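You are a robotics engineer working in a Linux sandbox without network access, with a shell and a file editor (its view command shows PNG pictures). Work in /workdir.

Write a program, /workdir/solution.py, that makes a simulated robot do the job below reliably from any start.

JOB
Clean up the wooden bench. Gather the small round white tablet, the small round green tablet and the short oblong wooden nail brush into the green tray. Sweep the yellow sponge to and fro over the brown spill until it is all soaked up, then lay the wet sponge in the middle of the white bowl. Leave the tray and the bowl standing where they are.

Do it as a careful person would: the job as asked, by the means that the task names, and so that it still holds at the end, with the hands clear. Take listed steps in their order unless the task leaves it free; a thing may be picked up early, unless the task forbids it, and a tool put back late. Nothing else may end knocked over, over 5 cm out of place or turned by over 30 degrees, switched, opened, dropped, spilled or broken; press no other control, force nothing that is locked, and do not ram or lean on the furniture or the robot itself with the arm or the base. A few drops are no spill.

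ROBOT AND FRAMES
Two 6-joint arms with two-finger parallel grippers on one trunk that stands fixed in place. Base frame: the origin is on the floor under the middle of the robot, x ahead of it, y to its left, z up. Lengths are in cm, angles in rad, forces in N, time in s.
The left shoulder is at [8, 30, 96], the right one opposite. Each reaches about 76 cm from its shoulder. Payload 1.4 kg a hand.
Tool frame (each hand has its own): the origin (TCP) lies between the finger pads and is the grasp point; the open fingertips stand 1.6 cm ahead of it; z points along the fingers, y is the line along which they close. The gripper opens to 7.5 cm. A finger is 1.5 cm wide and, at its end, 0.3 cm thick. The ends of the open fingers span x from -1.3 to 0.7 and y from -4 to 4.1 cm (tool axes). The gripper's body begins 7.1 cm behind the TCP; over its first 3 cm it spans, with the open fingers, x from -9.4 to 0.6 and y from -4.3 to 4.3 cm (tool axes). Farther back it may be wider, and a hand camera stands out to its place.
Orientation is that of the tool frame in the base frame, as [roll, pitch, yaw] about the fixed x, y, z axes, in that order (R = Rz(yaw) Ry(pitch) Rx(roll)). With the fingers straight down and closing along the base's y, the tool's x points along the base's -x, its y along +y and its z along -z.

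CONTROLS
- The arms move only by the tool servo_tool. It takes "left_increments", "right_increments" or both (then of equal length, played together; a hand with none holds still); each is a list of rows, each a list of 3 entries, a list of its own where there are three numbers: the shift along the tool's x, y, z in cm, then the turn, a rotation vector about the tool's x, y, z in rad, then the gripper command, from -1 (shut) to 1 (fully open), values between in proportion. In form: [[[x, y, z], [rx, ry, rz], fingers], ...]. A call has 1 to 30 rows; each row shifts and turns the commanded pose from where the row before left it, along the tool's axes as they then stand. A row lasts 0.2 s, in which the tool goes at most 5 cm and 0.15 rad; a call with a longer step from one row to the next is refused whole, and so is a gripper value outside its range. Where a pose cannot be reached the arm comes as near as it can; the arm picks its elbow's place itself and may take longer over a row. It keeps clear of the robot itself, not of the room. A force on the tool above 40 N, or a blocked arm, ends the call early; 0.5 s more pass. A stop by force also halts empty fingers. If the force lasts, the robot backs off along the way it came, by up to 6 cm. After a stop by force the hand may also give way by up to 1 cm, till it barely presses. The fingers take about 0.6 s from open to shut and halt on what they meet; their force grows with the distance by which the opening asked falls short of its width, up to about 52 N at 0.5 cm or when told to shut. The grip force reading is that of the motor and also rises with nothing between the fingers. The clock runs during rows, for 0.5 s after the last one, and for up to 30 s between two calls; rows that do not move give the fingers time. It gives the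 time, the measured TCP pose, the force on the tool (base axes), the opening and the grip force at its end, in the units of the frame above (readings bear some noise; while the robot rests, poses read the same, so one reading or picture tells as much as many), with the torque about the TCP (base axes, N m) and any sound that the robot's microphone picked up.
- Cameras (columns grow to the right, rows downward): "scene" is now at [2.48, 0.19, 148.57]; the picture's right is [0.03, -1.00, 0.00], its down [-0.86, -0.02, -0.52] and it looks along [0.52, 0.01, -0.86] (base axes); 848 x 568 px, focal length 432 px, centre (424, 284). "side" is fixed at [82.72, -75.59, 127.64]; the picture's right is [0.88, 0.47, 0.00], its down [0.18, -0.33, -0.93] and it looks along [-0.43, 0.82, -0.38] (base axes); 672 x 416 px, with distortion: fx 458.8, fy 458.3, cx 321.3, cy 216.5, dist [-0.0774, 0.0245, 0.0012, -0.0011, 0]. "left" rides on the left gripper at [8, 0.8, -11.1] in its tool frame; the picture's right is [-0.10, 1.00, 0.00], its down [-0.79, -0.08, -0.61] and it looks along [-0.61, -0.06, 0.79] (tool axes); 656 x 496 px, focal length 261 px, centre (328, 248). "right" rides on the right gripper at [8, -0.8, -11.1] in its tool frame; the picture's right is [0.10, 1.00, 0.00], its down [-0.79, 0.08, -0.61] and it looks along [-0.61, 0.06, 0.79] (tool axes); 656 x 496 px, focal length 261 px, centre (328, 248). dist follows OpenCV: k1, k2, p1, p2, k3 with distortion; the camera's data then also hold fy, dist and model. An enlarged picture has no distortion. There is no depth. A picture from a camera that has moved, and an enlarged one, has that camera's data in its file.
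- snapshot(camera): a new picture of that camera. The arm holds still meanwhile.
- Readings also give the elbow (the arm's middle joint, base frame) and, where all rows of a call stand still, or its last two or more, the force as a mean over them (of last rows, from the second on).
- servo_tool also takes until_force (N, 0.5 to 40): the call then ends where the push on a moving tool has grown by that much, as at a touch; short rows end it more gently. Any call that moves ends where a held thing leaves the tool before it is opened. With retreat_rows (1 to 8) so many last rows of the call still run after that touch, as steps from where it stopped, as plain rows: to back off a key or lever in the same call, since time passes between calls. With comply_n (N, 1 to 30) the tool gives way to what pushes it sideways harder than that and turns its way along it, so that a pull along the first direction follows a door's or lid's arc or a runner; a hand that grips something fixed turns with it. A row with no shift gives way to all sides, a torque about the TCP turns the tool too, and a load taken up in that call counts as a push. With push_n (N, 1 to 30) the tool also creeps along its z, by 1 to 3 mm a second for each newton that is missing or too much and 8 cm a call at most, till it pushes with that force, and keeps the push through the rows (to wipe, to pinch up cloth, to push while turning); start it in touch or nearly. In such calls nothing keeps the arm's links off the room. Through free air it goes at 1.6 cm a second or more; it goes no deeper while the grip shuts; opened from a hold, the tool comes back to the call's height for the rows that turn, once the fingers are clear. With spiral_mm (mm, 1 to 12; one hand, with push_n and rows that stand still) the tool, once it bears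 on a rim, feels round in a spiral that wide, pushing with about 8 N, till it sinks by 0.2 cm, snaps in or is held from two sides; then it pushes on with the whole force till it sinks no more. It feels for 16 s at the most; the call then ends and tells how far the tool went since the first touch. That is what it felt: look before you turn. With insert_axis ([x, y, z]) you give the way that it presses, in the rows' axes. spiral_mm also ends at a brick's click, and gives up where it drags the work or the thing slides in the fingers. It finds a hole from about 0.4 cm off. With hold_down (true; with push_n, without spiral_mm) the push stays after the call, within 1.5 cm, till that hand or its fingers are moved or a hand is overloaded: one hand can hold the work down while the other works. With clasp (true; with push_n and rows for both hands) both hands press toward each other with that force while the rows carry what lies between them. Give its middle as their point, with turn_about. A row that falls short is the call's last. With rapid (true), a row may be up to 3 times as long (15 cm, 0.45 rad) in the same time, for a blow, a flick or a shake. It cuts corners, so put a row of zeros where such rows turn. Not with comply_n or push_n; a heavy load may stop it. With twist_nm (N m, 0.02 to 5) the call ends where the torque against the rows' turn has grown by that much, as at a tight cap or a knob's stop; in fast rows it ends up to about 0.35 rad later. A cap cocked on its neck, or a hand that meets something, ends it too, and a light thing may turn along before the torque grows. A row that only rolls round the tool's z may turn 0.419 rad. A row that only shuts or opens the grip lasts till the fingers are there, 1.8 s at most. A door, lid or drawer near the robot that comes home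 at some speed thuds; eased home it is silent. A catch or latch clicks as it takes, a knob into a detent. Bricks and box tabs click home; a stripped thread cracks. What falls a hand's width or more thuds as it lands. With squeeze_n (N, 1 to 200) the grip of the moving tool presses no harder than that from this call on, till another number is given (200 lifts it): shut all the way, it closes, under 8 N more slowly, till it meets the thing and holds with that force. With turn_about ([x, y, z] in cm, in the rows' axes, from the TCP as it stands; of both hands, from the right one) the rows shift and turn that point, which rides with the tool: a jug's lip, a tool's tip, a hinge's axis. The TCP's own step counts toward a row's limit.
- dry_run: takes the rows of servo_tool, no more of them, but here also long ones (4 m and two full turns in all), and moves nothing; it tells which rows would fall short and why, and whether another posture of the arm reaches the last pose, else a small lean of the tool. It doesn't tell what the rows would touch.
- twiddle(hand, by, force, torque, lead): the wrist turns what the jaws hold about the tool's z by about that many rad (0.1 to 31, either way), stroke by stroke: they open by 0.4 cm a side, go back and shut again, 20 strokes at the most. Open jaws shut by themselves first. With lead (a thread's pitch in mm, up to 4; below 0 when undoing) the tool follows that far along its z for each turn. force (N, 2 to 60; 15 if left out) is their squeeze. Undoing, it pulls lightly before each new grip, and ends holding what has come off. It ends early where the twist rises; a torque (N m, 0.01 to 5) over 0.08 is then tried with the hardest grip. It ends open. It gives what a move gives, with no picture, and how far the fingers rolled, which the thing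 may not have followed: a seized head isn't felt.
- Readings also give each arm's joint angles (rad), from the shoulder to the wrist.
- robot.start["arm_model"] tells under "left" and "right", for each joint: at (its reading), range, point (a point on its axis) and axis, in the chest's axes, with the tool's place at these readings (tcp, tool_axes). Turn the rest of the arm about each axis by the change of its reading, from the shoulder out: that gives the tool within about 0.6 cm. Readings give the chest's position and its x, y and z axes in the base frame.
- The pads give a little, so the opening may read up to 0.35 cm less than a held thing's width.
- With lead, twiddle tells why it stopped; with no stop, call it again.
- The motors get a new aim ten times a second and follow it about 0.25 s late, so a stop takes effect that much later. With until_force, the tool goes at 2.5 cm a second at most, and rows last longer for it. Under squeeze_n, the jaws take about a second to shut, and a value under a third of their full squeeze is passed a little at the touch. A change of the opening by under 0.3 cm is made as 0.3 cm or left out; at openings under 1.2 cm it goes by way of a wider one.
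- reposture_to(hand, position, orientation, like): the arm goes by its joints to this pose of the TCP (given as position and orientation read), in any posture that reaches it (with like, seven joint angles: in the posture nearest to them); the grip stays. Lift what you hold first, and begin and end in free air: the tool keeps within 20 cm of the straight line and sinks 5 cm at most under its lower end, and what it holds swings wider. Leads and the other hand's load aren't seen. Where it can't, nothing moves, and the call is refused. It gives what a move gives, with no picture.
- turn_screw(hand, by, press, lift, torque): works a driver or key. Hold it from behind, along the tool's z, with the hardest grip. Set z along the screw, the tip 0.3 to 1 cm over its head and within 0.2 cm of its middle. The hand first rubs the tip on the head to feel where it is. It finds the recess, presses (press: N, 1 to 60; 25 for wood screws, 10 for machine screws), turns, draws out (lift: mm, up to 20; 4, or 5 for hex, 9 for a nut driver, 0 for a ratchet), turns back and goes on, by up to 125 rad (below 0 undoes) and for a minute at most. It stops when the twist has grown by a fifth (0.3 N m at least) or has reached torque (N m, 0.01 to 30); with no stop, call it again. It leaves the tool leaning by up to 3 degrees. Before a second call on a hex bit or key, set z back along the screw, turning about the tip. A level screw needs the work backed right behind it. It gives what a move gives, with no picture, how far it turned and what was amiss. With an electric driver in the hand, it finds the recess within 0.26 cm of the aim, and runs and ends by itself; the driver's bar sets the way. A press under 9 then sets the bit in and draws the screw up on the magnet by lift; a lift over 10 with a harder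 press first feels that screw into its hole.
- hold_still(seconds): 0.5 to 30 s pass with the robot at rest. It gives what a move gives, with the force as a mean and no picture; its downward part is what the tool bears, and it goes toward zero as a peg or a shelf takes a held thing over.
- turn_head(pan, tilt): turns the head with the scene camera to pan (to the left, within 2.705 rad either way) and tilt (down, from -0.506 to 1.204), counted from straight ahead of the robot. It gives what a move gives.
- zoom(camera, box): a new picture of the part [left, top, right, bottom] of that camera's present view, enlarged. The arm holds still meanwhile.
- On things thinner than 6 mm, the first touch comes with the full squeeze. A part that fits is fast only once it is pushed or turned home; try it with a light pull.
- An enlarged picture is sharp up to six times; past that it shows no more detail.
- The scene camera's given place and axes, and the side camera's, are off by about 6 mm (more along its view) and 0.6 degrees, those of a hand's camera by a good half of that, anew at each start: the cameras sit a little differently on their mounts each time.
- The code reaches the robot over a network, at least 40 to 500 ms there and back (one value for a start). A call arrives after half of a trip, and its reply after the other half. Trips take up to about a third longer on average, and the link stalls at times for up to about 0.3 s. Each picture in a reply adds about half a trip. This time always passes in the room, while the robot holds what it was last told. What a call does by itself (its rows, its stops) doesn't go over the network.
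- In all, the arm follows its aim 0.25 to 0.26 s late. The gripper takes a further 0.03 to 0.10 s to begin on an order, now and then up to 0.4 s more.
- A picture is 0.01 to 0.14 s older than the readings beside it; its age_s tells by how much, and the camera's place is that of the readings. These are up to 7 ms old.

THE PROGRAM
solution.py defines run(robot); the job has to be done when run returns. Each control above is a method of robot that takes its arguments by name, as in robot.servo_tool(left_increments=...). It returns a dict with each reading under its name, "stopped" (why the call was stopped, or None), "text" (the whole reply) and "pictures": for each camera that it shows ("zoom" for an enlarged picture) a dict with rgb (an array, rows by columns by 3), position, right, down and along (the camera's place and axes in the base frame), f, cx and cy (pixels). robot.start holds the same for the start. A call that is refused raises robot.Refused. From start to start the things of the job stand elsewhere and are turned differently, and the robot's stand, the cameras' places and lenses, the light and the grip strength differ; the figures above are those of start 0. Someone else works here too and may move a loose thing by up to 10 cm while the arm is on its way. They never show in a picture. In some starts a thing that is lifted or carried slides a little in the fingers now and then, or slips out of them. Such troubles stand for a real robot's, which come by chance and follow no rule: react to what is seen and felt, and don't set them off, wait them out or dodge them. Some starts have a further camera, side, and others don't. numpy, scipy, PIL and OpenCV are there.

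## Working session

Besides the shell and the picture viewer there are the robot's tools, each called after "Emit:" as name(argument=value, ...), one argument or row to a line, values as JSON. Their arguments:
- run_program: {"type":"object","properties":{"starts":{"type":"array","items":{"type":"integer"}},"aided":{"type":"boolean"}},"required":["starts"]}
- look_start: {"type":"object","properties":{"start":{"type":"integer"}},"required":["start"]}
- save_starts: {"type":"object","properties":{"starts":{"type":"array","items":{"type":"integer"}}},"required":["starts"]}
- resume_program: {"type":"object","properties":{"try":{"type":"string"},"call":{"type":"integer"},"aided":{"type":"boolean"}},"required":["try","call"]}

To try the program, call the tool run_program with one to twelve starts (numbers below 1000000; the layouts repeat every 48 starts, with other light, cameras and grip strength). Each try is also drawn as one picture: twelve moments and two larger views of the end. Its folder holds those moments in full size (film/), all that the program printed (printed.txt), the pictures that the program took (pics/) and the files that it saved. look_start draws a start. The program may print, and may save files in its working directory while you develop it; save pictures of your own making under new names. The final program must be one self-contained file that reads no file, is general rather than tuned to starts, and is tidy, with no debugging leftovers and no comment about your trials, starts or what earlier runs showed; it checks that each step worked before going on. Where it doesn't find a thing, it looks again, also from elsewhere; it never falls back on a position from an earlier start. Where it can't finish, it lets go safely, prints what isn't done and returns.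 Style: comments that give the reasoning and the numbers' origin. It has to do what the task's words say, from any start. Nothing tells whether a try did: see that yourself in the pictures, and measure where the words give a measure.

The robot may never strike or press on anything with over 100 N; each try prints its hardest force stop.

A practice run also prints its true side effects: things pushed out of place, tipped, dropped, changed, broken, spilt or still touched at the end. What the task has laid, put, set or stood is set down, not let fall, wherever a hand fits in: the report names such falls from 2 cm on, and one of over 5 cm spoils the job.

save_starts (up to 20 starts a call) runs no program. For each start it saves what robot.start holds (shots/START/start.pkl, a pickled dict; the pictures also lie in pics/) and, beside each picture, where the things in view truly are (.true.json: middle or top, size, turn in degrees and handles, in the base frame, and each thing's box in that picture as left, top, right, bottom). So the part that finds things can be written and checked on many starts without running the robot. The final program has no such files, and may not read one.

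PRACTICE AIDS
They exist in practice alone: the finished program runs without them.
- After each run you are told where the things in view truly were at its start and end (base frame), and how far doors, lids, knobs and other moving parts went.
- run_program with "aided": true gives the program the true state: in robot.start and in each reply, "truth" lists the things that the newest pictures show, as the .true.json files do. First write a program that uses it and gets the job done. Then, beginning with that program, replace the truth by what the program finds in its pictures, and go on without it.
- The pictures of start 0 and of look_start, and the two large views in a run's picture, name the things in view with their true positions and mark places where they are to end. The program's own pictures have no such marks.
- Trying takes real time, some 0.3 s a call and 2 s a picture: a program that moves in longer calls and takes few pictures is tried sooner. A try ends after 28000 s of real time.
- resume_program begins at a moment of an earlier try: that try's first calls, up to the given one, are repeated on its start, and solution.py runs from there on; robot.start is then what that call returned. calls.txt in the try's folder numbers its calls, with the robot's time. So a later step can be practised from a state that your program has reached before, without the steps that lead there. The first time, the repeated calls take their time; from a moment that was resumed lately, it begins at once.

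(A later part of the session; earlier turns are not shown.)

```bash
cd /workdir && cat src/c_arm.py src/d_plan.py
```

```text
# ------------------------------------------------------------------ the arms

CLEAR_Z = BENCH_Z + 9.0         # pinch height at which an empty hand clears the 6 cm tray


def attitude(heading, lean, cant=0.0):
    """Tool axes from angles in degrees.

    At (0, 0, 0) the fingers point down, close along y, and the camera is on the
    robot's side. `heading` turns that about the vertical, `lean` swings the
    fingertips away from the camera's side, `cant` tilts the line of closing.
    """
    angles = np.stack(np.broadcast_arrays(heading, np.negative(lean), cant), -1)
    return Rotation.from_euler("ZYX", angles, degrees=True).as_matrix() @ np.diag([-1.0, 1.0, -1.0])


def angles_of(axes):
    """The heading, lean and cant of tool axes."""
    return Rotation.from_matrix(axes @ np.diag([-1.0, 1.0, -1.0])).as_euler("ZYX", degrees=True) * [1, -1, 1]


class Kinematics:
    """Closed-form model of one arm, for the pinch point, built from the robot's own arm model.

    The arm is a base yaw, three parallel pitch joints, and a swing and a roll
    whose axes meet in a wrist point that lies in the arm's plane.
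    """

    def __init__(self, model, chest):
        real = [i for i, axis in enumerate(model["axis"]) if np.linalg.norm(axis) > 0.5]
        self.at = np.array(model["at"])[real]
        self.limits = np.array(model["range"])[real]
        self.points = p = np.array(model["point"])[real] + chest
        axes = np.array(model["axis"])[real]
        self.axes = axes / np.linalg.norm(axes, axis=1, keepdims=True)
        self.tool = Rotation.from_matrix(np.array(model["tool_axes"]).T).as_matrix()
        self.pinch = np.array(model["tcp"]) + chest + self.tool @ PINCH
        wrist = p[5] + self.axes[5] * ((p[4] - p[5]) @ self.axes[5])
        self.wrist = self.tool.T @ (wrist - self.pinch)
        self.base = p[0, :2]
        self.shoulder = np.linalg.norm(p[1, :2] - self.base)
        self.links = [np.linalg.norm(v) for v in (p[2] - p[1], p[3] - p[2], wrist - p[3])]
        # Each joint's sense and zero follow from nudging it in the forward model.
        rest = self._geometric(self.pinch, self.tool)[0]
        nudged = self._geometric(*self.forward(self.at + 0.05 * np.eye(6)))[0]
        self.sense = np.sign(np.diag(nudged) - rest)
        self.zero = self.at - self.sense * rest

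    def forward(self, joints):
        """Poses for rows of joint angles."""
        turn, shift = np.eye(3), np.zeros(3)
        for point, axis, angle in zip(self.points, self.axes, (joints - self.at).T):
            step = Rotation.from_rotvec(np.outer(angle, axis)).as_matrix()
            shift = shift + (turn @ (point - step @ point)[..., None])[..., 0]
            turn = turn @ step
        return turn @ self.pinch + shift, turn @ self.tool

    def _geometric(self, point, axes):
        upper, fore, hand = self.links
        wrist = point + axes @ self.wrist
        dx, dy = wrist[..., 0] - self.base[0], wrist[..., 1] - self.base[1]
        yaw = np.arctan2(dy, dx)
        c, s = np.cos(yaw), np.sin(yaw)
        x, z = axes[..., 0], axes[..., 2]
        pitch = np.arctan2(c * z[..., 0] + s * z[..., 1], -z[..., 2])
        swing = np.arcsin(np.clip(c * z[..., 1] - s * z[..., 0], -1, 1))
        unrolled = np.stack([-c * np.cos(pitch), -s * np.cos(pitch), -np.sin(pitch)], -1)
        roll = np.arctan2((np.cross(unrolled, x) * z).sum(-1), (unrolled * x).sum(-1))
        out = np.hypot(dx, dy) - self.shoulder - hand * np.sin(pitch)
        up = wrist[..., 2] - self.points[1, 2] + hand * np.cos(pitch)
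        span = np.hypot(out, up)
        bend = np.arccos(np.clip((span**2 - upper**2 - fore**2) / (2 * upper * fore), -1, 1))
        rise = np.arctan2(up, out) + np.arctan2(fore * np.sin(bend), upper + fore * np.cos(bend))
        angles = [yaw, rise, bend, pitch - rise + bend - np.pi / 2, swing, roll]
        return np.stack(angles, -1), upper + fore - span

    def inverse(self, point, axes):
        return self.zero + self.sense * self._geometric(point, axes)[0]

    def margin(self, point, axes):
        """Reach to spare in cm; a joint's room counts 15 cm a radian, the hand's length."""
        angles, slack = self._geometric(point, axes)
        joints = self.zero + self.sense * angles
        room = np.minimum(joints - self.limits[:, 0], self.limits[:, 1] - joints).min(-1)
        return np.minimum(slack, 15 * room)

    def bearing(self, point):
        """Direction from the arm's base to points, degrees."""
        return np.degrees(np.arctan2(point[..., 1] - self.base[1], point[..., 0] - self.base[0]))

    def eased(self, point, axes):
        """The axes, leaned outward as little as it takes to reach the point.

        The reach shrinks with height, and leaning the hand makes up for it.
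        """
        across = turn_z(self.bearing(point + axes @ self.wrist)) @ [0.0, -1.0, 0.0]
        extra = np.radians(np.arange(0, 40, 0.5))
        options = Rotation.from_rotvec(np.outer(extra, across)).as_matrix() @ axes
        return options[np.argmax(np.minimum(self.margin(point, options), 0.35) - 0.01 * extra)]


def hand_spheres(opening):
    """The hand as spheres (x, y, z, radius) about the pinch point, from the gripper's measures."""
    spheres = [(8.7, 0, -12, 1.7), (4.5, 0, -12, 1.0),              # camera and its stalk
               (-4.4, 0, -9, 4.5), (-4.4, 0, -14, 3.3), (-8.3, 0, -18, 4.0)]    # body and wrist
    for side in (-1, 1):
        spheres += [(x, side * (opening / 2 + y), z, radius) for x, y, z, radius in (
            (-0.1, 0.1, 1.0, 0.5), (-0.8, 0.3, -1.3, 1.0), (-0.6, 0.6, -3.8, 1.2),
            (-3.3, 0.6, -3.8, 1.4), (-0.8, 1.0, -6.5, 1.5), (-7.0, 1.0, -6.5, 2.2))]
    spheres = np.array(spheres, float)
    return spheres[:, :3] - PINCH, spheres[:, 3]


def crowding(points, axes, opening, obstacles):
    """By how much the hand, at these poses, lacks the room it should have (0: it has it).

    A part needs 0.7 cm plus a tenth of its distance from the fingertips, since
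    the hand's true attitude is off by up to 6 degrees.
    """
    centres, radii = hand_spheres(opening)
    lever = np.linalg.norm(centres[:, [0, 2]], axis=1)
    placed = points[:, None] + centres @ axes.transpose(0, 2, 1)
    rooms = [np.where(lever > 6, placed[..., 2] - BENCH_Z, np.inf)]     # the fingers may touch down
    rooms += [thing.distance(placed) for thing in obstacles]
    return sum(np.maximum(0.7 + 0.1 * lever + radii - room, 0).max(1) for room in rooms)


class Arm:
    """One arm. It keeps the commanded pose (`aim`) apart from the measured one.

    Joint friction lets the hand trail its aim by a centimetre or more, against
    the last direction of travel, and a centimetre of aim beyond a contact
    presses with only about 5 N.
    """

    def __init__(self, robot, side):
        self.robot, self.side = robot, side
        self.outward = 1 if side == "left" else -1
        self.model = Kinematics(robot.start["arm_model"][side], np.array(robot.start["chest position"]))
        self._read(robot.start)
        self.aim, self.aim_axes = self.point, self.axes
        self.astray = False     # whether the robot's own commanded pose may differ from the aim
        self.grip = 1.0
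        self.camera = HandCamera(robot.start["pictures"][side], self.point, self.axes, self.opening)

    def _read(self, reply):
        self.axes = Rotation.from_euler("xyz", reply[self.side + "_orientation"]).as_matrix()
        self.point = np.array(reply[self.side + "_position"]) + self.axes @ PINCH
        self.opening, self.joints = reply[self.side + "_gripper_width"], reply[self.side + "_joint angles"]

    @property
    def lag(self):
        return self.point - self.aim

    def look(self, empty=True):
        picture = self.robot.snapshot(camera=self.side)["pictures"][self.side]
        return self.camera.view(picture, self.opening, empty)

    def _play(self, points, axes, **options):
        """Send one row per pose. A call that ends early or falls short leaves the aim where the hand is."""
        for first in range(0, len(points), 30):
            rows, aim, aim_axes = [], self.aim, self.aim_axes
            for point, turned in zip(points[first:first + 30], axes[first:first + 30]):
                shift = (point - turned @ PINCH) - (aim - aim_axes @ PINCH)
                turn = Rotation.from_matrix(aim_axes.T @ turned).as_rotvec()
                rows.append([(aim_axes.T @ shift).tolist(), turn.tolist(), self.grip])
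                aim, aim_axes = point, turned
            reply = self.robot.servo_tool(**{self.side + "_increments": rows}, **options)
            self._read(reply)
            if reply["stopped"] or "out of reach" in reply["text"]:
                self.aim, self.aim_axes, self.astray = self.point, self.axes, True
                raise Trouble(f"the {self.side} arm stopped short ({reply['stopped'] or 'out of reach'})")
            self.aim, self.aim_axes = aim, aim_axes
            if np.linalg.norm(self.lag) > 5:
                raise Trouble(f"something holds the {self.side} arm back")

    def follow(self, points, axes, step=3.0):
        """Move along a finely sampled path at up to `step` cm a row, starting and ending gently."""
        points, axes = np.vstack([self.aim, points]), np.concatenate([[self.aim_axes], axes])
        turns = Rotation.from_matrix(axes[:-1].transpose(0, 2, 1) @ axes[1:]).as_rotvec()
        shifts = np.diff(points, axis=0)
        # A row may turn 0.15 rad; 0.13 leaves room for rounding.
        effort = np.maximum(np.linalg.norm(shifts, axis=1) / step, np.linalg.norm(turns, axis=1) / 0.13)
        along = np.r_[0, np.cumsum(effort + 1e-9)]
        count = int(np.ceil(along[-1])) + 1
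        pace = np.r_[0.5, np.ones(count - 2), 0.5]
        at = np.interp(np.cumsum(pace) / pace.sum() * along[-1], along, np.arange(len(along)))
        index = np.minimum(at.astype(int), len(shifts) - 1)
        part = (at - index)[:, None]
        self._play(points[index] + part * shifts[index],
                   axes[index] @ Rotation.from_rotvec(part * turns[index]).as_matrix())

    def slide(self, point, axes=None, step=2.5):
        """Move the aim in a straight line, leaning only as far as the reach demands."""
        axes = self.aim_axes if axes is None else axes
        part = np.linspace(0, 1, 9)[1:, None]
        points = self.aim + part * (point - self.aim)
        turn = Rotation.from_matrix(self.aim_axes.T @ axes).as_rotvec()
        turned = self.aim_axes @ Rotation.from_rotvec(part * turn).as_matrix()
        self.follow(points, np.array([self.model.eased(*pose) for pose in zip(points, turned)]), step)

    def settle(self, point, axes=None, within=0.2, step=2.0):
        """Bring the measured pinch point to a place, by aiming off against the lag.

        Coming from above it stops a little high rather than low, as a reversal
        would first have to cross the joints' dead band.
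        """
        self.slide(np.r_[point[:2] - 0.5 * self.lag[:2], point[2]], axes, step)
        for _ in range(4):
            miss = point - self.point
            if self.lag[2] > 1.8:       # friction alone holds the hand up by 1.2 cm at most
                raise Trouble(f"something is under the {self.side} hand")
            if np.linalg.norm(miss[:2]) < within and abs(miss[2]) < 2 * within:
                return
            if abs(miss[2]) < within:
                miss[2] = 0
            self.slide(self.aim + miss, axes, step)

    def rise(self, height, axes=None):
        """Go straight up until the hand really is that high."""
        for _ in range(2):
            if self.point[2] < height - 0.3:
                ahead = max(-self.lag[2], 0.8)      # going up, the hand trails at least this much
                self.slide(np.r_[self.aim[:2], height + ahead], axes)

    def travel(self, point, axes, floor):
        """Swing to a pose by the joints, which is always in reach, with the hand above `floor`."""
        # Of a canted hand the lower finger and the body hang below the pinch point, by up to 4.3 cm.
        self.rise(floor + 4.3 * abs(self.axes[2, 1]))
        point = np.r_[point[:2], max(point[2], floor + 4.3 * abs(axes[2, 1]))]
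        start = self.model.inverse(self.aim, self.aim_axes)
        end = self.model.inverse(point, self.model.eased(point, axes))
        part = np.linspace(0, 1, 41)[:, None]
        centres, radii = hand_spheres(self.opening)
        for hump in np.arange(0, 0.4, 0.02):        # raise the shoulder mid-way where the path sags
            joints = start + part * (end - start)
            joints[:, 1] += self.model.sense[1] * hump * np.sin(np.pi * part[:, 0])
            points, turned = self.model.forward(joints)
            lowest = (points[:, 2:] + turned[:, 2] @ centres.T - radii).min(1)
            if lowest.min() > min(floor, lowest[0], lowest[-1]) - 0.2:
                break
        self.follow(points[1:], turned[1:], step=3.5)

    def touch_down(self, height, axes=None, deeper=1.6):
        """Lower until something holds the hand up, expected with the pinch point at `height`.

        The force reading is mostly joint friction, so contact is told by the
        hand falling further behind its aim than it did in free air.
        """
        free = max(self.lag[2], 0.0)
        for target in np.arange(height - 0.6, height - deeper - 0.7, -0.5):
            self.slide(np.r_[self.aim[:2], target - free], axes, step=0.8)
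            pressed = self.lag[2] - free
            if pressed > 0.55:
                self.slide(self.aim + (pressed - 0.1) * UP, axes)     # rest on it, don't press
                return True
        return False

    def set_grip(self, opening, rows=4, **options):
        self.grip = float(np.clip(2 * opening / FULL_OPENING - 1, -1, 1))
        self._play([self.aim] * rows, [self.aim_axes] * rows, **options)

    def park(self):
        """Beside the robot, clear of the bench and out of the head camera's view of it."""
        place = np.array([18.0, 52.0 * self.outward, CLEAR_Z + 2])
        if apart(self.aim, place) > 1:
            self.travel(place, attitude(60 * self.outward, 0), CLEAR_Z)
        if self.astray:     # rows are increments, so only an absolute move brings the two together again
            self.astray = False
            self._read(self.robot.reposture_to(
                hand=self.side, position=(self.aim - self.aim_axes @ PINCH).tolist(),
                orientation=Rotation.from_matrix(self.aim_axes).as_euler("xyz").tolist(), like=self.joints))


# ------------------------------------------------------------------ planning

@dataclass(frozen=True)
class Hold:
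    """How a kind of thing is gripped."""
    height: float       # of the pinch point over the thing's foot
    opening: float      # of the fingers on the way down: the thing's width and room to aim
    squeeze: float      # N
    widths: tuple       # openings that mean it is held; the pads give, the sponge squashes


TABLET_HOLD = Hold(0.8, 5.4, 20, (2.3, 3.5))
HOLDS = {
    WHITE: TABLET_HOLD,
    GREEN: TABLET_HOLD,
    BRUSH: Hold(1.9, 6.0, 25, (2.6, 4.4)),
    SPONGE: Hold(1.8, FULL_OPENING, 12, (1.5, 6.3)),
}


@dataclass(frozen=True)
class Plan:
    point: np.ndarray
    angles: np.ndarray      # heading, lean, cant
    cost: float

    @property
    def axes(self):
        return attitude(*self.angles)


def sight_room(arm, points, axes, thing, obstacles):
    """By how much, up to 2 cm, the line from the hand's camera to a thing clears the obstacles."""
    camera = points + axes @ arm.camera.offset
    line = np.linspace(camera, thing.foot + thing.shape.size[2] / 2 * UP, 14)
    return np.min([np.full(line.shape[:-1], 2.0)] + [other.distance(line) for other in obstacles], (0, 1))


def vantage(arm, plan, thing, obstacles):
    """The nearest place over a planned grasp from which the hand's camera sees the whole thing."""
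    back = -turn_z(plan.angles[0])[:, 0]
    places = np.array([np.r_[plan.point[:2], CLEAR_Z] + behind * back + [0, aside * arm.outward, 0]
                       for aside in (0, -4, 4, -8, 8, -12) for behind in (0, 4)])
    # A leaning hand looks past what lies under it: the picture ends 43 degrees above its middle.
    top_edge = plan.axes @ arm.camera.turn.T @ [0, np.cos(np.radians(43)), np.sin(np.radians(43))]
    in_picture = (thing.hull() @ top_edge).min() - (places + plan.axes @ arm.camera.offset) @ top_edge
    return places[np.argmax(np.minimum(sight_room(arm, places, plan.axes, thing, obstacles), in_picture + 1))]


def best_pose(arm, points, angles, cost, opening, obstacles, watched=None):
    """The cheapest of the candidate poses once reach, room and view are counted, or None."""
    axes = attitude(*angles.T)
    # The aim lies up to a centimetre under the hand and the approach comes from above.
    margin = np.minimum(arm.model.margin(points - UP, axes), arm.model.margin(points + UP, axes))
    fits = np.flatnonzero(margin > 0.45)
    if not len(fits):
        return None
    points, angles, axes = points[fits], angles[fits], axes[fits]
    lack = crowding(points, axes, opening, obstacles)
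    roll = arm.model.inverse(points, axes)[:, 5]
    cost = cost[fits] + 4 * lack + 0.6 * np.maximum(1.5 - margin[fits], 0) + 0.1 * roll**2
    if watched:
        cost += 1.5 * (2 - sight_room(arm, points, axes, watched, obstacles).clip(0))
    best = np.argmin(cost)
    return Plan(points[best], angles[best], cost[best])


def plan_grasp(arm, thing, obstacles, failed, least_lean=None):
    """Choose the attitude for gripping a thing across its width, as upright as the reach allows.

    Attitudes that have `failed` cost extra, so that a retry comes in another way.
    """
    hold = HOLDS[thing.kind]
    headings = np.arange(-180, 180, 5) if thing.shape.round else [thing.yaw, thing.yaw + 180]
    angles = grid(headings, np.arange(-35, 53, 2.5), np.arange(-15, 16, 2.5))
    cost = (angles[:, 1] / 30) ** 2 + (angles[:, 2] / 7) ** 2
    if least_lean is not None:
        cost += (np.maximum(least_lean - angles[:, 1], 0) / 4) ** 2
    for plan in filter(None, failed):
        cost += 0.5 * ramp(np.linalg.norm((angles - plan.angles + 180) % 360 - 180, axis=1), 20, 0)
    points = np.tile(thing.foot + hold.height * UP, (len(angles), 1))
    return best_pose(arm, points, angles, cost, hold.opening, obstacles, thing)


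def plan_put(arm, kind, grasp, spots, spot_cost, obstacles):
    """Choose one of the spots (places for the thing's foot) and an attitude for setting it down.

    The lean of the grasp is kept where there is room, so the thing lands flat.
    """
    shape, hold = SHAPES[kind], HOLDS[kind]
    options = grid(np.arange(len(spots)), np.arange(-180, 180, 15), np.arange(-20, 46, 5))
    spot = options[:, 0].astype(int)
    angles = np.c_[options[:, 1:], np.full(len(options), grasp.angles[2])]
    # Off its level, the thing's lower end touches first and the rest drops that far.
    drop = shape.size[0] / 2 * np.abs(np.sin(np.radians(angles[:, 1] - grasp.angles[1])))
    cost = spot_cost[spot] + 2 * drop**2 + (angles[:, 1] / 40) ** 2
    # The thing itself, as discs along its length, wants 2 cm of free floor around it.
    half = (shape.size[0] - shape.size[1]) / 2 * turn_z(angles[:, 0])[..., 0]
    discs = spots[spot] + np.multiply.outer([-1, 0, 1], half)
    for thing in obstacles:
        gap = thing.distance(discs).min(0) - shape.size[1] / 2
        cost = cost + 3 * np.maximum(2.0 - gap, 0)
    points = spots[spot] + (hold.height + drop)[:, None] * UP
    return best_pose(arm, points, angles, cost, shape.size[1] + 1.5, obstacles)


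def plan_roll(arm, brush, grasp, spots, obstacles):
    """Choose one of the spots and an attitude that tips the held brush over an edge, bristles downward.

    Its weight is in the wooden back, so it balances at about 60 degrees; at 70 the
    gripper's body is still a centimetre off the bench.
    """
    tipped = Rotation.from_rotvec(np.radians(70) * np.cross(UP, brush.bristles)).as_matrix() @ grasp.axes
    options = grid(np.arange(len(spots)), np.arange(-180, 180, 10))
    axes = turn_z(options[:, 1]) @ tipped
    points, ahead = spots[options[:, 0]] + 2.4 * UP, axes[..., 2] * [1, 1, 0]       # half the diagonal up
    # The low-lying wrist, and the way that the hand backs out, need room too.
    behind = crowding(points - 8 * ahead, axes, HOLDS[BRUSH].opening, obstacles)
    # It has to be taken again, so near the arm is best, and clear of things even if it rolls 4 cm on.
    cost = (apart(points, np.r_[arm.model.base, 0]) / 25) ** 2 + 4 * behind
    cost += sum(np.maximum(7 - thing.beyond(points + 4 * ahead), 0) for thing in obstacles)
    return best_pose(arm, points, angles_of(axes), cost, HOLDS[BRUSH].opening, obstacles)


def tray_spots(tray, kind, eye):
    """Places on the tray's floor, and what each costs.

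    The tablets go toward its ends and the brush to the middle, where possible
    not behind the near wall as seen from the `eye`, so that they can be checked.
    """
    local = grid(np.arange(-7.5, 8, 1.5), np.arange(-4.5, 5, 1.5), [FLOOR[TRAY]])
    along = np.abs(local[:, 0]) - (0 if kind == BRUSH else 6.5)
    spots = tray.foot + local @ turn_z(tray.yaw).T
    at_rim = spots + (eye - spots) * (tray.shape.size[2] - 1) / (eye[2] - BENCH_Z)
    return spots, (along**2 + local[:, 1] ** 2) / 30 + 0.5 * np.maximum(tray.beyond(at_rim) + 2.5, 0)


def wipe_strokes(wet, yaw):
    """Places for the sponge's middle that take it to and fro over these points, in lanes.

    It sweeps across its width, the way the fingers hold it best. Lanes and strokes
    overshoot the wet points by about 3 cm: the errors of camera and arm, and the lag.
    """
    turn = turn_z(yaw)
    low, high = (wet @ turn).min(0), (wet @ turn).max(0)
    middle = (low + high) / 2
    aside = max((high - low)[0] / 2 + 3 - SHAPES[SPONGE].size[0] / 2, 1.0)
    ends = [min(low[1] - 0.5, middle[1] - 3), max(high[1] + 1.0, middle[1] + 3)]
    return np.array([[middle[0] + lane * aside, end, BENCH_Z]
                     for lane in (0, 1, -1, 0) for end in 2 * ends + ends[:1]]) @ turn.T


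def wiping_lean(arm, wet, yaw):
    """The least lean with which the arm reaches all its strokes, with a centimetre to spare."""
    strokes = wipe_strokes(wet, yaw) + HOLDS[SPONGE].height * UP
    leans = np.arange(0, 46, 2.5)
    return next((lean for lean in leans if arm.model.margin(strokes, attitude(yaw, lean)).min() > 1), leans[-1])
```

```bash
cd /workdir && cat src/e_job.py
```

```text
# ------------------------------------------------------------------- the job

ATTEMPTS = 8            # at each thing, before it is left undone
MOVED = 4.5             # head and hand camera differ by up to 3.5 cm; more means that it was moved
MIDDLE = 1.6            # the sponge counts as in the bowl's middle within this


@dataclass(frozen=True)
class Load:
    """What a hand holds, and the pose it was taken in."""
    arm: Arm
    kind: str
    grasp: Plan
    offset: np.ndarray      # to add to a place that the head sees, for this arm to get there


class Job:
    """Looks at the bench, does the next thing that is not yet done, and looks again."""

    def __init__(self, robot):
        self.robot = robot
        self.arms = Arm(robot, "left"), Arm(robot, "right")
        self.things = {}            # as of the last survey
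        self.overview = None        # that survey's first view
        self.spill = None           # its points as first seen
        self.dry = False
        self.gathered = set()       # litter that lay right way up in the tray when last seen
        self.load = None
        self.tried = {kind: [] for kind in HOLDS}
        self.misses = dict.fromkeys([*THINGS, SPILL], 0)

    # Looking

    def head_view(self):
        return View(self.robot.snapshot(camera="scene")["pictures"]["scene"])

    def close_view(self, wide, area):
        """An enlargement of an area of the bench, given the head's present view."""
        pixels = wide.project(grid(*area.T, [BENCH_Z]))
        size = np.array(wide.hidden.shape[::-1])
        box = np.r_[np.clip(pixels.min(0), 0, size - 40), np.clip(pixels.max(0), 40, size)]
        return View(self.robot.zoom(camera="scene", box=box.astype(int).tolist())["pictures"]["zoom"])

    def views(self):
        """Ever more searching looks: the whole bench, enlarged, sideways, then from the hands."""
        yield self.overview
        for y in (0, 35, -35):
            yield self.close_view(self.overview, np.array([[28, y - 30], [78, y + 30]]))
        for pan in (0.5, -0.5):
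            self.robot.turn_head(pan=pan, tilt=1.05)
            yield self.head_view()
        for arm in self.arms:
            for x, y, heading in ((42, 50, -10), (46, 30, 0), (42, 4, 10), (40, 4, -50)):
                arm.travel(np.array([x, y * arm.outward, CLEAR_Z + 8]), attitude(heading * arm.outward, 15),
                           CLEAR_Z + 5)
                yield arm.look()
            arm.park()

    def home(self):
        """Both hands beside the robot, and the head facing the bench."""
        for arm in self.arms:
            arm.park()
        self.robot.turn_head(pan=0.05, tilt=0.9)

    def survey(self):
        """Find everything afresh.

        Not searched for are things that two full searches have missed, and those
        last seen in the tray, where one may well hide another.
        """
        self.home()
        self.overview, self.things = self.head_view(), {}
        for view in self.views():
            for kind in THINGS:
                if kind not in self.things and (thing := view.find(kind)):
                    self.things[kind] = self.grounded(thing, view)
                if kind in FLOOR and kind in self.things and not view.on_hand:
                    view.hide_front(self.things[kind])
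            if self.spill is None:
                self.spill = view.puddle()
            if all(self.misses[kind] >= 2 for kind in self.missing() - self.gathered):
                break
        for kind in self.missing():
            self.misses[kind] += 1
        if TRAY in self.things:
            self.gathered &= self.missing()
            self.gathered |= {kind for kind, thing in self.things.items()
                              if kind in LITTER and self.holds(TRAY, thing) and not thing.bristles}
        if view is not self.overview:
            self.home()

    def missing(self):
        return {*THINGS, *[SPILL] * (self.spill is None)} - {*self.things}

    def grounded(self, thing, view):
        """The sighting at the height of what it lies on; the head's line of sight then shifts it."""
        floor = max([0.0] + [FLOOR[kind] for kind in FLOOR if thing.kind in HOLDS and self.holds(kind, thing)])
        thing = replace(thing, foot=np.r_[thing.foot[:2], BENCH_Z + floor])
        return view.fit(thing) if floor and not view.on_hand and not thing.bristles else thing

    def holds(self, container, thing):
        return thing is not None and container in self.things and self.things[container].covers(thing)

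    def others(self, kind):
        """What the hand has to keep clear of. The bowl counts as solid, so not while the thing is in it."""
        skipped = (kind, BOWL) if self.holds(BOWL, self.things.get(kind)) else (kind,)
        return [thing for thing in self.things.values() if thing.kind not in skipped]

    def hand_by(self, container):
        return self.arms[int(self.things[container].foot[1] < 0)]

    def leftovers(self):
        """The points at and around the spill that are still wet."""
        area = np.array([self.spill.min(0) - 4, self.spill.max(0) + 4])[:, :2]
        view = self.close_view(self.overview, area + [[-3], [3]])
        for thing in self.others(SPONGE):
            view.hide(thing.hull())
        return view.drops(area)

    # Taking and setting down

    def sight(self, view, expected):
        """The thing in a hand's view; if it is not about where expected, start over."""
        thing = view.find(expected.kind, expected)
        if thing is None or apart(thing.foot, expected.foot) > MOVED:
            raise Trouble(f"the {expected.kind} is not where it was")
        turned = 0 if thing.shape.round else (thing.yaw - expected.yaw + 90) % 180 - 90
        if abs(turned) > 20:
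            raise Trouble(f"the {expected.kind} has been turned")
        return replace(thing, yaw=expected.yaw + turned)

    def check_neighbours(self, view, thing):
        """Start over if a loose thing has been moved near; up to 2 cm is the cameras' own difference."""
        shift = thing.foot - self.things[thing.kind].foot
        for other in self.others(thing.kind):
            seen = other.kind in HOLDS and other.kind not in self.gathered and view.find(other.kind, other)
            if seen and apart(seen.foot, thing.foot) < 12 and apart(seen.foot - shift, other.foot) > 3:
                raise Trouble(f"the {other.kind} has been moved")

    def check_hold(self):
        low, high = HOLDS[self.load.kind].widths
        if not low < self.load.arm.opening < high:
            raise Trouble(f"the {self.load.kind} is not in the fingers")

    def pick(self, arm, thing, plan):
        """Close in on a thing in stages, aiming anew at each, grip it, and return the last sighting.

        A thing that will be hidden from the camera low down is sighted once and
        taken on that. So is an overturned brush, whose outline is ragged close up.
        """
        kind, hold, first_yaw = thing.kind, HOLDS[thing.kind], thing.yaw
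        self.tried[kind].append(plan)
        blind = sight_room(arm, plan.point, plan.axes, thing, self.others(kind)) < 1.2
        arm.set_grip(hold.opening, rows=0)
        arm.travel(vantage(arm, plan, thing, self.others(kind)), plan.axes, CLEAR_Z)
        for stage in range(2):
            view = arm.look()
            thing = self.sight(view, thing)
            if stage == 0:
                self.check_neighbours(view, thing)
            axes = turn_z(thing.yaw - first_yaw) @ plan.axes
            if apart(arm.point, thing.foot) > 3:
                arm.slide(np.r_[thing.foot[:2], arm.aim[2]], axes)
            arm.settle(thing.foot + (thing.shape.size[2] + 2.2) * UP, axes)    # tips 1.6 cm over it
            if blind or thing.bristles:
                break
        if not thing.shape.round:
            self.enclose(arm, thing, axes)
        elif blind:
            arm.touch_down(thing.foot[2] + hold.height, axes)
        else:
            self.straddle(arm, thing, axes)
        # Of the difference between the two cameras, about two thirds holds for other places too.
        offset = (thing.foot - plan.point) * [0.7, 0.7, 0]
        self.load = Load(arm, kind, replace(plan, point=arm.point, angles=angles_of(arm.axes)), offset)
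        arm.set_grip(0, rows=5, squeeze_n=hold.squeeze)
        self.check_hold()
        return thing

    def enclose(self, arm, thing, axes):
        """Bring the pads down beside an oblong thing, to the height at which it is held."""
        point = thing.foot + HOLDS[thing.kind].height * UP
        arm.settle(point, axes, step=1.0)
        # The ragged outline of an overturned brush tells its height badly, so the tips feel for the bench.
        if thing.bristles and arm.touch_down(thing.foot[2] + 0.8, axes, deeper=2.5):
            point[2] = arm.point[2] - 0.6 + HOLDS[BRUSH].height
            arm.settle(point, axes, step=1.0)
        # While the fingers shut the hand creeps toward its aim, so that must not lie off in height.
        arm.slide(np.r_[arm.aim[:2], point[2]], axes)

    def straddle(self, arm, tablet, axes):
        """Stand the fingertips on the bench beside a tablet, with its middle between the pads."""
        for _ in range(3):
            arm.touch_down(tablet.foot[2] + TABLET_HOLD.height, axes)
            tablet = self.sight(arm.look(), tablet)
            along, across, high = (arm.point - tablet.foot) @ turn_z(angles_of(arm.axes)[0])
            # The pads are 1.4 cm wide, and the tips have to be lower than the tablet's top.
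            if abs(along) < 0.55 and abs(across) < 1.0 and high < 1.6:
                return
            arm.rise(tablet.foot[2] + 3.0, axes)
            arm.settle(tablet.foot + 3.0 * UP, axes)
        raise Trouble(f"the fingers do not get down beside the {tablet.kind}")

    def carry(self, plan):
        """Lift the load till it clears the tray by 2.5 cm, and swing it over a planned pose."""
        arm, kind = self.load.arm, self.load.kind
        tilt = np.linalg.norm(plan.axes[2] - self.load.grasp.axes[2])       # one end then hangs lower
        height = CLEAR_Z - 0.5 + HOLDS[kind].height + tilt * SHAPES[kind].size[0] / 4
        arm.rise(height)
        self.check_hold()
        arm.travel(np.r_[plan.point[:2], height + 0.5], plan.axes, height - 1)
        self.check_hold()

    def set_down(self, point, axes, back_out=False):
        """Lower the load until it is borne, then open just enough and go straight up.

        With a finger under the load, the hand has to `back_out` along the fingers
        first, and wider open, or the load would jam between them and come along.
        """
        arm, shape = self.load.arm, SHAPES[self.load.kind]
        arm.settle(np.r_[point[:2], arm.point[2]], axes, within=0.5)
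        arm.settle(point + 2.2 * UP, axes, within=0.4)
        if not arm.touch_down(point[2] + 0.7, axes, deeper=3.0):
            raise Trouble(f"nothing bears the {self.load.kind}")
        self.load = None
        arm.set_grip(shape.size[1] + (2.0 if back_out else 1.3))
        if back_out:
            arm.slide(arm.aim - 6 * axes[:, 2], step=1.0)
        arm.rise(CLEAR_Z)

    def let_go(self):
        """After trouble: put back what is still held where it was taken, and clear the hands."""
        if self.load:
            arm, grasp = self.load.arm, self.load.grasp
            try:
                self.check_hold()
                if apart(arm.point, grasp.point) > 3:
                    self.carry(grasp)
                self.set_down(grasp.point, grasp.axes)
            except Trouble:
                self.load = None
                arm.set_grip(HOLDS[SPONGE].opening)
        for arm in self.arms:
            arm.rise(CLEAR_Z)

    # The steps

    def best_grasp(self, kind, obstacles):
        """Cost, arm and plan for taking litter. The hand across from the tray costs a second trip."""
        options = [(np.inf, None, None)]
        for arm in self.arms:
            if plan := plan_grasp(arm, self.things[kind], obstacles, self.tried[kind]):
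                options.append((plan.cost + 4 * (arm is not self.hand_by(TRAY)), arm, plan))
        return min(options, key=lambda option: option[0])

    def gather(self, kind, later):
        """Into the tray; if that hand reaches it badly, the other first brings it nearer.

        Where litter that is to be gathered `later` is in the hand's way, that goes first.
        An overturned brush is first rolled upright, for as long as there are attempts left.
        """
        thing, tray, others, near = self.things[kind], self.things[TRAY], self.others(kind), self.hand_by(TRAY)
        cost, arm, plan = self.best_grasp(kind, others)
        for first in later:
            if self.best_grasp(kind, [other for other in others if other.kind != first])[0] < cost - 1.5:
                return self.gather(first, later[later.index(first) + 1:])
        if plan is None:
            self.tried[kind].append(None)
            raise Trouble(f"the {kind} is out of reach")
        thing = self.pick(arm, thing, plan)
        if thing.bristles and len(self.tried[kind]) < ATTEMPTS:
            return self.roll(thing)
        for _ in range(3):
            if arm is near:
                spots, cost = tray_spots(tray, kind, self.overview.place)
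            else:
                spots = self.overview.bare_spots(thing.shape.size[0] / 2 + 2.5, self.things[kind])
                cost = (apart(spots, np.r_[near.model.base, 0]) / 25) ** 2
            plan = plan_put(arm, kind, self.load.grasp, spots, cost, others)
            if plan is None:
                break
            plan = replace(plan, point=plan.point + self.load.offset)
            self.carry(plan)
            # The arm hides part of the tray now, so failing to see it is no sign that it moved.
            seen = self.head_view().find(TRAY, tray)
            if seen is None or apart(seen.foot, tray.foot) < 2:
                return self.set_down(plan.point, plan.axes)
            tray = self.things[TRAY] = seen
            others = self.others(kind)
        raise Trouble(f"no place to set the {kind} down")

    def roll(self, brush):
        """Give the held, overturned brush a quarter turn toward upright, on a bare part of the bench."""
        spots = self.overview.bare_spots(6.5, replace(self.things[BRUSH], kind=OVERTURNED))
        plan = plan_roll(self.load.arm, brush, self.load.grasp, spots, self.others(BRUSH))
        if plan is None:
            raise Trouble("there is no room to turn the brush over")
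        self.carry(plan)
        self.set_down(plan.point + self.load.offset, plan.axes, back_out=True)

    def wipe(self, wet, press):
        """Sweep the held sponge to and fro over the wet points, aiming `press` cm into the bench."""
        arm, grasp = self.load.arm, self.load.grasp
        yaw = arm.model.bearing(wet.mean(0)) / 2        # half-way between the arm's line and square on
        axes = attitude(yaw, *grasp.angles[1:])
        strokes = wipe_strokes(wet, yaw)
        # Shorten the strokes that would take the sponge to within 1.5 cm of another thing.
        for _ in range(20):
            for stroke in strokes:
                hull = Thing(SPONGE, stroke, yaw).hull()
                if any(thing.beyond(hull).min() < 1.5 for thing in self.others(SPONGE)):
                    stroke += 0.1 * (wet.mean(0) - stroke)
        strokes += self.load.offset
        height = BENCH_Z + HOLDS[SPONGE].height
        if apart(arm.point, strokes[0]) > 9 or self.holds(BOWL, self.things[SPONGE]):
            self.carry(replace(grasp, point=strokes[0], angles=angles_of(axes)))
        else:
            arm.rise(grasp.point[2] + 2)
        arm.settle(np.r_[strokes[0, :2], height + 3], axes, within=0.5)
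        if not arm.touch_down(height + 1, axes, deeper=3.5):
            raise Trouble("the sponge does not meet the bench")
        level = arm.point[2] - press
        corners = np.vstack([arm.aim, strokes + (level - BENCH_Z) * UP])
        points = np.vstack([np.linspace(a, b, 6)[1:] for a, b in zip(corners, corners[1:])])
        arm.follow(points, np.array([arm.model.eased(point, axes) for point in points]), step=2.0)
        self.check_hold()
        arm.rise(height + 3)

    def wipe_and_stow(self):
        """Wipe until the bench shows no liquid, then lay the sponge in the middle of the bowl."""
        sponge, bowl, others = self.things[SPONGE], self.things[BOWL], self.others(SPONGE)
        arm = self.hand_by(BOWL)
        wet = np.vstack([self.spill, self.leftovers()])     # with the splashes around it
        lean = wiping_lean(arm, wet, arm.model.bearing(wet.mean(0)) / 2)
        plan = plan_grasp(arm, sponge, others, self.tried[SPONGE], lean)
        if plan is None:
            self.tried[SPONGE].append(None)
            raise Trouble("the sponge is out of reach")
        self.pick(arm, sponge, plan)
        others = [thing for thing in others if thing.kind != BOWL]
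        put = plan_put(arm, SPONGE, self.load.grasp, bowl.foot[None] + FLOOR[BOWL] * UP, np.zeros(1), others)
        if put is None:
            raise Trouble("the bowl is out of reach")
        put = replace(put, point=put.point + self.load.offset)
        for press in (0.8, 1.2, 1.6, 2.0):
            if not self.dry:
                self.wipe(wet, press)
            self.carry(put)         # which also takes the hand out of the head's view of the spill
            wet = self.leftovers()
            self.dry = not len(wet)
            if self.dry:
                break
        self.stow(bowl, put.axes)

    def stow(self, bowl, axes):
        """Lay the sponge, which is held over the bowl, in its middle."""
        arm = self.load.arm
        for _ in range(2):
            # Both as the hand sees them, since the sponge may have shifted in the fingers.
            view = arm.look(empty=False)
            held = view.fit(Thing(SPONGE, arm.point - HOLDS[SPONGE].height * UP, angles_of(arm.axes)[0]))
            view.hide(held.hull())
            seen = view.find(BOWL, bowl)
            if seen is None and (seen := self.head_view().find(BOWL, bowl)):
                seen = replace(seen, foot=seen.foot + self.load.offset)
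            if seen is None:
                raise Trouble("the bowl is not where it was")
            offset = arm.point - held.foot if held.match > 0.4 else HOLDS[SPONGE].height * UP
            bowl, target = seen, seen.foot + FLOOR[BOWL] * UP + offset
            if apart(target, arm.point) < 3:
                break
            arm.settle(np.r_[target[:2], arm.point[2]], axes, within=0.5)
        self.set_down(target, axes)

    # Keeping track

    def undone(self):
        """What the last survey leaves to do: a description for each kind of thing concerned."""
        tasks = {kind: f"the {kind} is not in the tray, or is overturned" for kind in LITTER if kind not in self.gathered}
        sponge, bowl = self.things.get(SPONGE), self.things.get(BOWL)
        if not self.dry:
            tasks[SPONGE] = "the spill is not all soaked up"
        elif not sponge or not bowl or apart(sponge.foot, bowl.foot) > MIDDLE:
            tasks[SPONGE] = "the sponge is not in the middle of the bowl"
        return tasks

    def advance(self):
        """Survey the bench and do the next step; False when there is none that can be done."""
        self.survey()
        self.dry = self.dry and not len(self.leftovers())
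        ready = []
        for kind in self.undone():
            missing = {kind, *((BOWL, SPILL) if kind == SPONGE else (TRAY,))} & self.missing()
            if not ready and any(self.misses[lost] < 2 for lost in missing):
                return True
            if not missing and len(self.tried[kind]) < ATTEMPTS:
                ready.append(kind)
        if litter := [kind for kind in ready if kind in LITTER]:
            self.gather(litter[0], litter[1:])
        elif ready:
            self.wipe_and_stow()
        return bool(ready)


def run(robot):
    job = Job(robot)
    for _ in range(5 * ATTEMPTS):
        try:
            if not job.advance():
                break
        except (Trouble, robot.Refused) as trouble:
            print(f"Starting over, as {trouble}.")
            with suppress(Trouble, robot.Refused):
                job.let_go()
    for task in job.undone().values():
        print(f"Not done: {task}.")
```

```bash
cd /workdir && ls runs | tail -8 && tail -60 runs/018_start113/log.txt | cut -c1-200; cat dev/trace.py
```

```text
017_start109
017_start110
018_start106
018_start108
018_start109
018_start112
018_start113
018_start115
  find sponge hand -> None
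    settle [48.42  8.94 91.92] axes[-60.  -0.   0.] -> None at [48.48  8.92 92.05] lag [0.05 0.01 0.13] ang [-60.   6.   3.] w 5.96 t 182
  find nail brush hand -> nail [51.47  5.64 86.31] yaw 120 m 0.76
    settle [51.47  5.64 91.91] axes[-60.  -0.   0.] -> None at [51.55  5.63 92.11] lag [0.02 0.1  0.19] ang [-61.  14.   8.] w 5.96 t 185
    settle [51.47  5.64 88.21] axes[-60.  -0.   0.] -> None at [51.54  5.57 88.18] lag [ 0.09 -0.07  0.67] ang [-61.  11.   6.] w 5.96 t 187
    set_grip 0 -> None at [51.5   5.56 88.11] lag [ 0.04 -0.07 -0.1 ] ang [-61.  10.   6.] w 3.61 t 191
    rise 96.43 -> None at [51.37  5.77 96.5 ] lag [-0.08  0.13 -0.73] ang [-62.  17.  10.] w 3.61 t 193
    rise 96.15 -> None at [51.37  5.77 96.5 ] lag [-0.08  0.13 -0.73] ang [-62.  17.  10.] w 3.61 t 193
    travel [55.38 30.28 96.93] axes[-0. 10.  6.] 95.43 -> None at [55.13 30.23 96.45] lag [-0.25 -0.05 -0.49] ang [-0. 17.  5.] w 3.61 t 196
  find tray head -> tray[51.83 34.68 86.  ] yaw 103 m 0.56
    settle [55.38 30.28 96.45] axes[-0. 10.  6.] -> None at [55.24 30.2  96.15] lag [-0.26 -0.11 -0.3 ] ang [-0. 17.  5.] w 3.61 t 197
    settle [55.38 30.28 90.56] axes[-0. 10.  6.] -> None at [55.45 30.17 90.69] lag [-0.06 -0.16  0.13] ang [ 0. 11.  6.] w 3.61 t 199
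    touch_down 89.06 axes[-0. 10.  6.] -> True at [55.57 30.19 89.23] lag [ 0.06 -0.14  0.26] ang [ 0. 10.  6.] w 3.56 t 202
    set_grip 4.90 -> None at [55.47 30.13 88.89] lag [-0.04 -0.2  -0.08] ang [ 0. 10.  6.] w 4.86 t 203
    rise 95.00 -> None at [55.41 30.28 95.55] lag [-0.1  -0.05 -0.25] ang [ 0. 16.  5.] w 4.86 t 205
    rise 95.39 -> None at [55.41 30.28 95.55] lag [-0.1  -0.05 -0.25] ang [ 0. 16.  5.] w 4.86 t 205
    travel [18. 52. 97.] axes[60. -0.  0.] 95.00 -> None at [17.89 52.12 96.91] lag [-0.11  0.12 -0.09] ang [60. -0.  0.] w 4.86 t 208
survey -> None 
   tray[51.86 34.7  86.  ] yaw 104 m 0.88
   bowl[ 55.25 -36.51  86.  ] yaw 1 m 0.65
   white[51.06 41.4  86.4 ] yaw 0 m 0.92
   green[53.64 29.41 86.4 ] yaw 0 m 0.84
   nail [58.18 31.56 86.4 ] yaw -3 m 0.90
   spong[ 58.77 -20.53  86.  ] yaw 12 m 0.87
   spill (1649, array([ 50.8, -14.2,  86. ]), array([59. , -4.2, 86. ]))
leftovers -> array(7099, 3) 
    set_grip 7.50 -> None at [ 17.9  -52.16  96.95] lag [-0.1  -0.16 -0.05] ang [-60.  -1.  -0.] w 7.50 t 208
    rise 95.03 -> None at [ 17.9  -52.16  96.95] lag [-0.1  -0.16 -0.05] ang [-60.  -1.  -0.] w 7.50 t 208
    travel [ 58.77 -20.53  95.  ] axes[12. 28.  0.] 95.00 -> None at [ 58.59 -20.76  95.28] lag [-0.18 -0.23  0.28] ang [12. 27. -0.] w 7.50 t 215
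  find sponge hand -> spong[ 56.99 -20.05  87.15] yaw 10 m 0.86
    settle [ 56.99 -20.05  92.75] axes[10. 28.  0.] -> None at [ 56.93 -20.    92.36] lag [-0.06  0.06 -1.03] ang [11. 27. -0.] w 7.50 t 218
  find sponge hand -> spong[ 56.71 -19.94  87.12] yaw 10 m 0.86
    settle [ 56.71 -19.94  92.72] axes[10. 28.  0.] -> None at [ 56.59 -19.95  92.41] lag [-0.13 -0.01 -0.85] ang [10. 26.  0.] w 7.50 t 220
    settle [ 56.71 -19.94  88.92] axes[10. 28.  0.] -> None at [ 56.8  -19.89  88.86] lag [ 0.03  0.04 -0.06] ang [10. 27.  0.] w 7.50 t 222
    set_grip 0 -> None at [ 56.86 -19.9   88.75] lag [ 0.09  0.03 -0.17] ang [10. 27.  0.] w 3.84 t 227
    rise 90.86 -> None at [ 56.57 -20.01  90.57] lag [-0.2  -0.08 -1.1 ] ang [10. 27.  0.] w 3.57 t 229
    settle [ 54.45 -14.86  90.8 ] axes[11. 27.  0.] -> None at [ 54.41 -14.9   90.13] lag [-0.13 -0.08 -0.67] ang [12. 26. -0.] w 3.57 t 230
    touch_down 88.80 axes[11. 27.  0.] -> True at [ 54.53 -14.85  88.61] lag [-0.02 -0.03  0.19] ang [11. 27.  0.] w 3.58 t 234
    rise 90.80 -> None at [ 54.27 -14.44  90.85] lag [-0.17  0.41 -0.75] ang [11. 26.  0.] w 3.57 t 258
    rise 96.39 -> None at [ 54.29 -14.56  97.6 ] lag [-0.15  0.3   0.41] ang [11. 28.  0.] w 3.57 t 260
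    rise 95.42 -> None at [ 54.29 -14.56  97.6 ] lag [-0.15  0.3   0.41] ang [11. 28.  0.] w 3.57 t 260
    travel [ 53.8  -36.1   96.89] axes[-15.  25.   0.] 95.39 -> None at [ 53.99 -35.92  96.23] lag [ 0.18  0.18 -0.66] ang [-14.  24.  -0.] w 3.57 t 262
leftovers -> [] 
  find bowl hand -> bowl[ 53.87 -35.92  86.26] yaw 1 m 0.76
    settle [ 53.63 -36.08  96.23] axes[-15.  25.   0.] -> None at [ 53.56 -36.01  95.67] lag [ 0.02  0.16 -0.56] ang [-14.  24.  -0.] w 3.57 t 263
    settle [ 53.63 -36.08  92.19] axes[-15.  25.   0.] -> None at [ 53.51 -36.07  91.65] lag [-0.11  0.09 -0.54] ang [-15.  24.  -0.] w 3.57 t 264
    touch_down 90.69 axes[-15.  25.   0.] -> True at [ 53.49 -36.08  88.98] lag [-0.13  0.09  0.2 ] ang [-15.  25.  -0.] w 3.58 t 271
    set_grip 7.30 -> None at [ 53.48 -36.07  88.99] lag [-0.14  0.1   0.21] ang [-15.  25.   0.] w 7.28 t 272
    rise 95.00 -> None at [ 53.41 -36.    94.97] lag [-0.21  0.17 -0.83] ang [-15.  24.  -0.] w 7.28 t 274
    rise 95.01 -> None at [ 53.41 -36.    94.97] lag [-0.21  0.17 -0.83] ang [-15.  24.  -0.] w 7.28 t 274
    travel [ 18. -52.  97.] axes[-60.  -0.   0.] 95.00 -> None at [ 18.12 -52.2   96.8 ] lag [ 0.12 -0.2  -0.2 ] ang [-60.   0.  -0.] w 7.28 t 277
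survey -> None 
   tray[51.87 34.7  86.  ] yaw 104 m 0.88
   bowl[ 55.13 -36.42  86.  ] yaw 1 m 0.57
   white[51.06 41.4  86.4 ] yaw 0 m 0.92
   green[53.64 29.41 86.4 ] yaw 0 m 0.84
   nail [58.19 31.56 86.4 ] yaw -3 m 0.90
   spong[ 55.29 -36.77  87.1 ] yaw 165 m 0.90
   spill (1649, array([ 50.8, -14.2,  86. ]), array([59. , -4.2, 86. ]))
leftovers -> [] 


# ---- development tracing (not part of the final program)
import functools, traceback
np.set_printoptions(precision=2, suppress=True, linewidth=200)
_log = open("log.txt", "w")
_print = print
def log(*a): _print(*a, file=_log, flush=True)
def print(*a): log("PRINT", *a); _print(*a)
def _f(x):
    if isinstance(x, Thing): return "%s%s yaw %.0f m %.2f" % (x.kind[:5], x.foot, x.yaw, x.match) + (" BRISTLES %s" % np.array(x.bristles) if x.bristles else "")
    if isinstance(x, Plan): return "plan%s %s cost %.2f" % (x.point, x.angles, x.cost)
    if isinstance(x, Arm): return x.side
    if isinstance(x, np.ndarray): return str(x) if x.size <= 3 else ("axes%s" % angles_of(x).round() if x.shape == (3, 3) else "array%s" % (x.shape,))
    if isinstance(x, float): return "%.2f" % x
    return str(x)[:30]
def _wrap(cls, name, indent, after=None):
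    fn = getattr(cls, name)
    @functools.wraps(fn)
    def w(self, *a, **k):
        if cls is Job and after is None: log(indent + name, *map(_f, a))
        r = fn(self, *a, **k)
        if after: log(indent + name, *map(_f, a), "->", _f(r), after(self))
        return r
    setattr(cls, name, w)
for n in ("gather", "pick", "carry", "set_down", "wipe", "wipe_and_stow", "let_go", "straddle", "roll"): _wrap(Job, n, "")
_wrap(Job, "survey", "", lambda s: "\n   " + "\n   ".join(map(_f, s.things.values())) + "\n   spill %s" % (None if s.spill is None else (len(s.spill), s.spill.min(0), s.spill.max(0)),))
_wrap(Job, "leftovers", "", lambda s: "")
_st = lambda s: "at %s lag %s ang %s w %.2f t %.0f" % (s.point, s.lag, angles_of(s.axes).round(), s.opening, _T[0])
for n in ("settle", "touch_down", "set_grip", "travel", "rise"): _wrap(Arm, n, "    ", _st)
_find = View.find
def _tf(self, kind, near=None, **k):
    r = _find(self, kind, near, **k)
    if near is not None or r is None: log("  find", kind, "hand" if self.on_hand else "head", "->", _f(r))
    return r
View.find = _tf
_T = [0]
_read = Arm._read
def _tr(self, reply): _T[0] = reply.get("time_s", 0); _read(self, reply)
Arm._read = _tr
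_run = run
def run(robot):
    try: _run(robot)
    except Exception: log(traceback.format_exc()); raise
_read2 = Arm._read
def _tr2(self, reply):
    for l in reply.get("text", "").split("\n"):
        if "out of reach" in l or "thud" in l or "sound" in l: log("TEXT", l)
    _read2(self, reply)
Arm._read = _tr2
```

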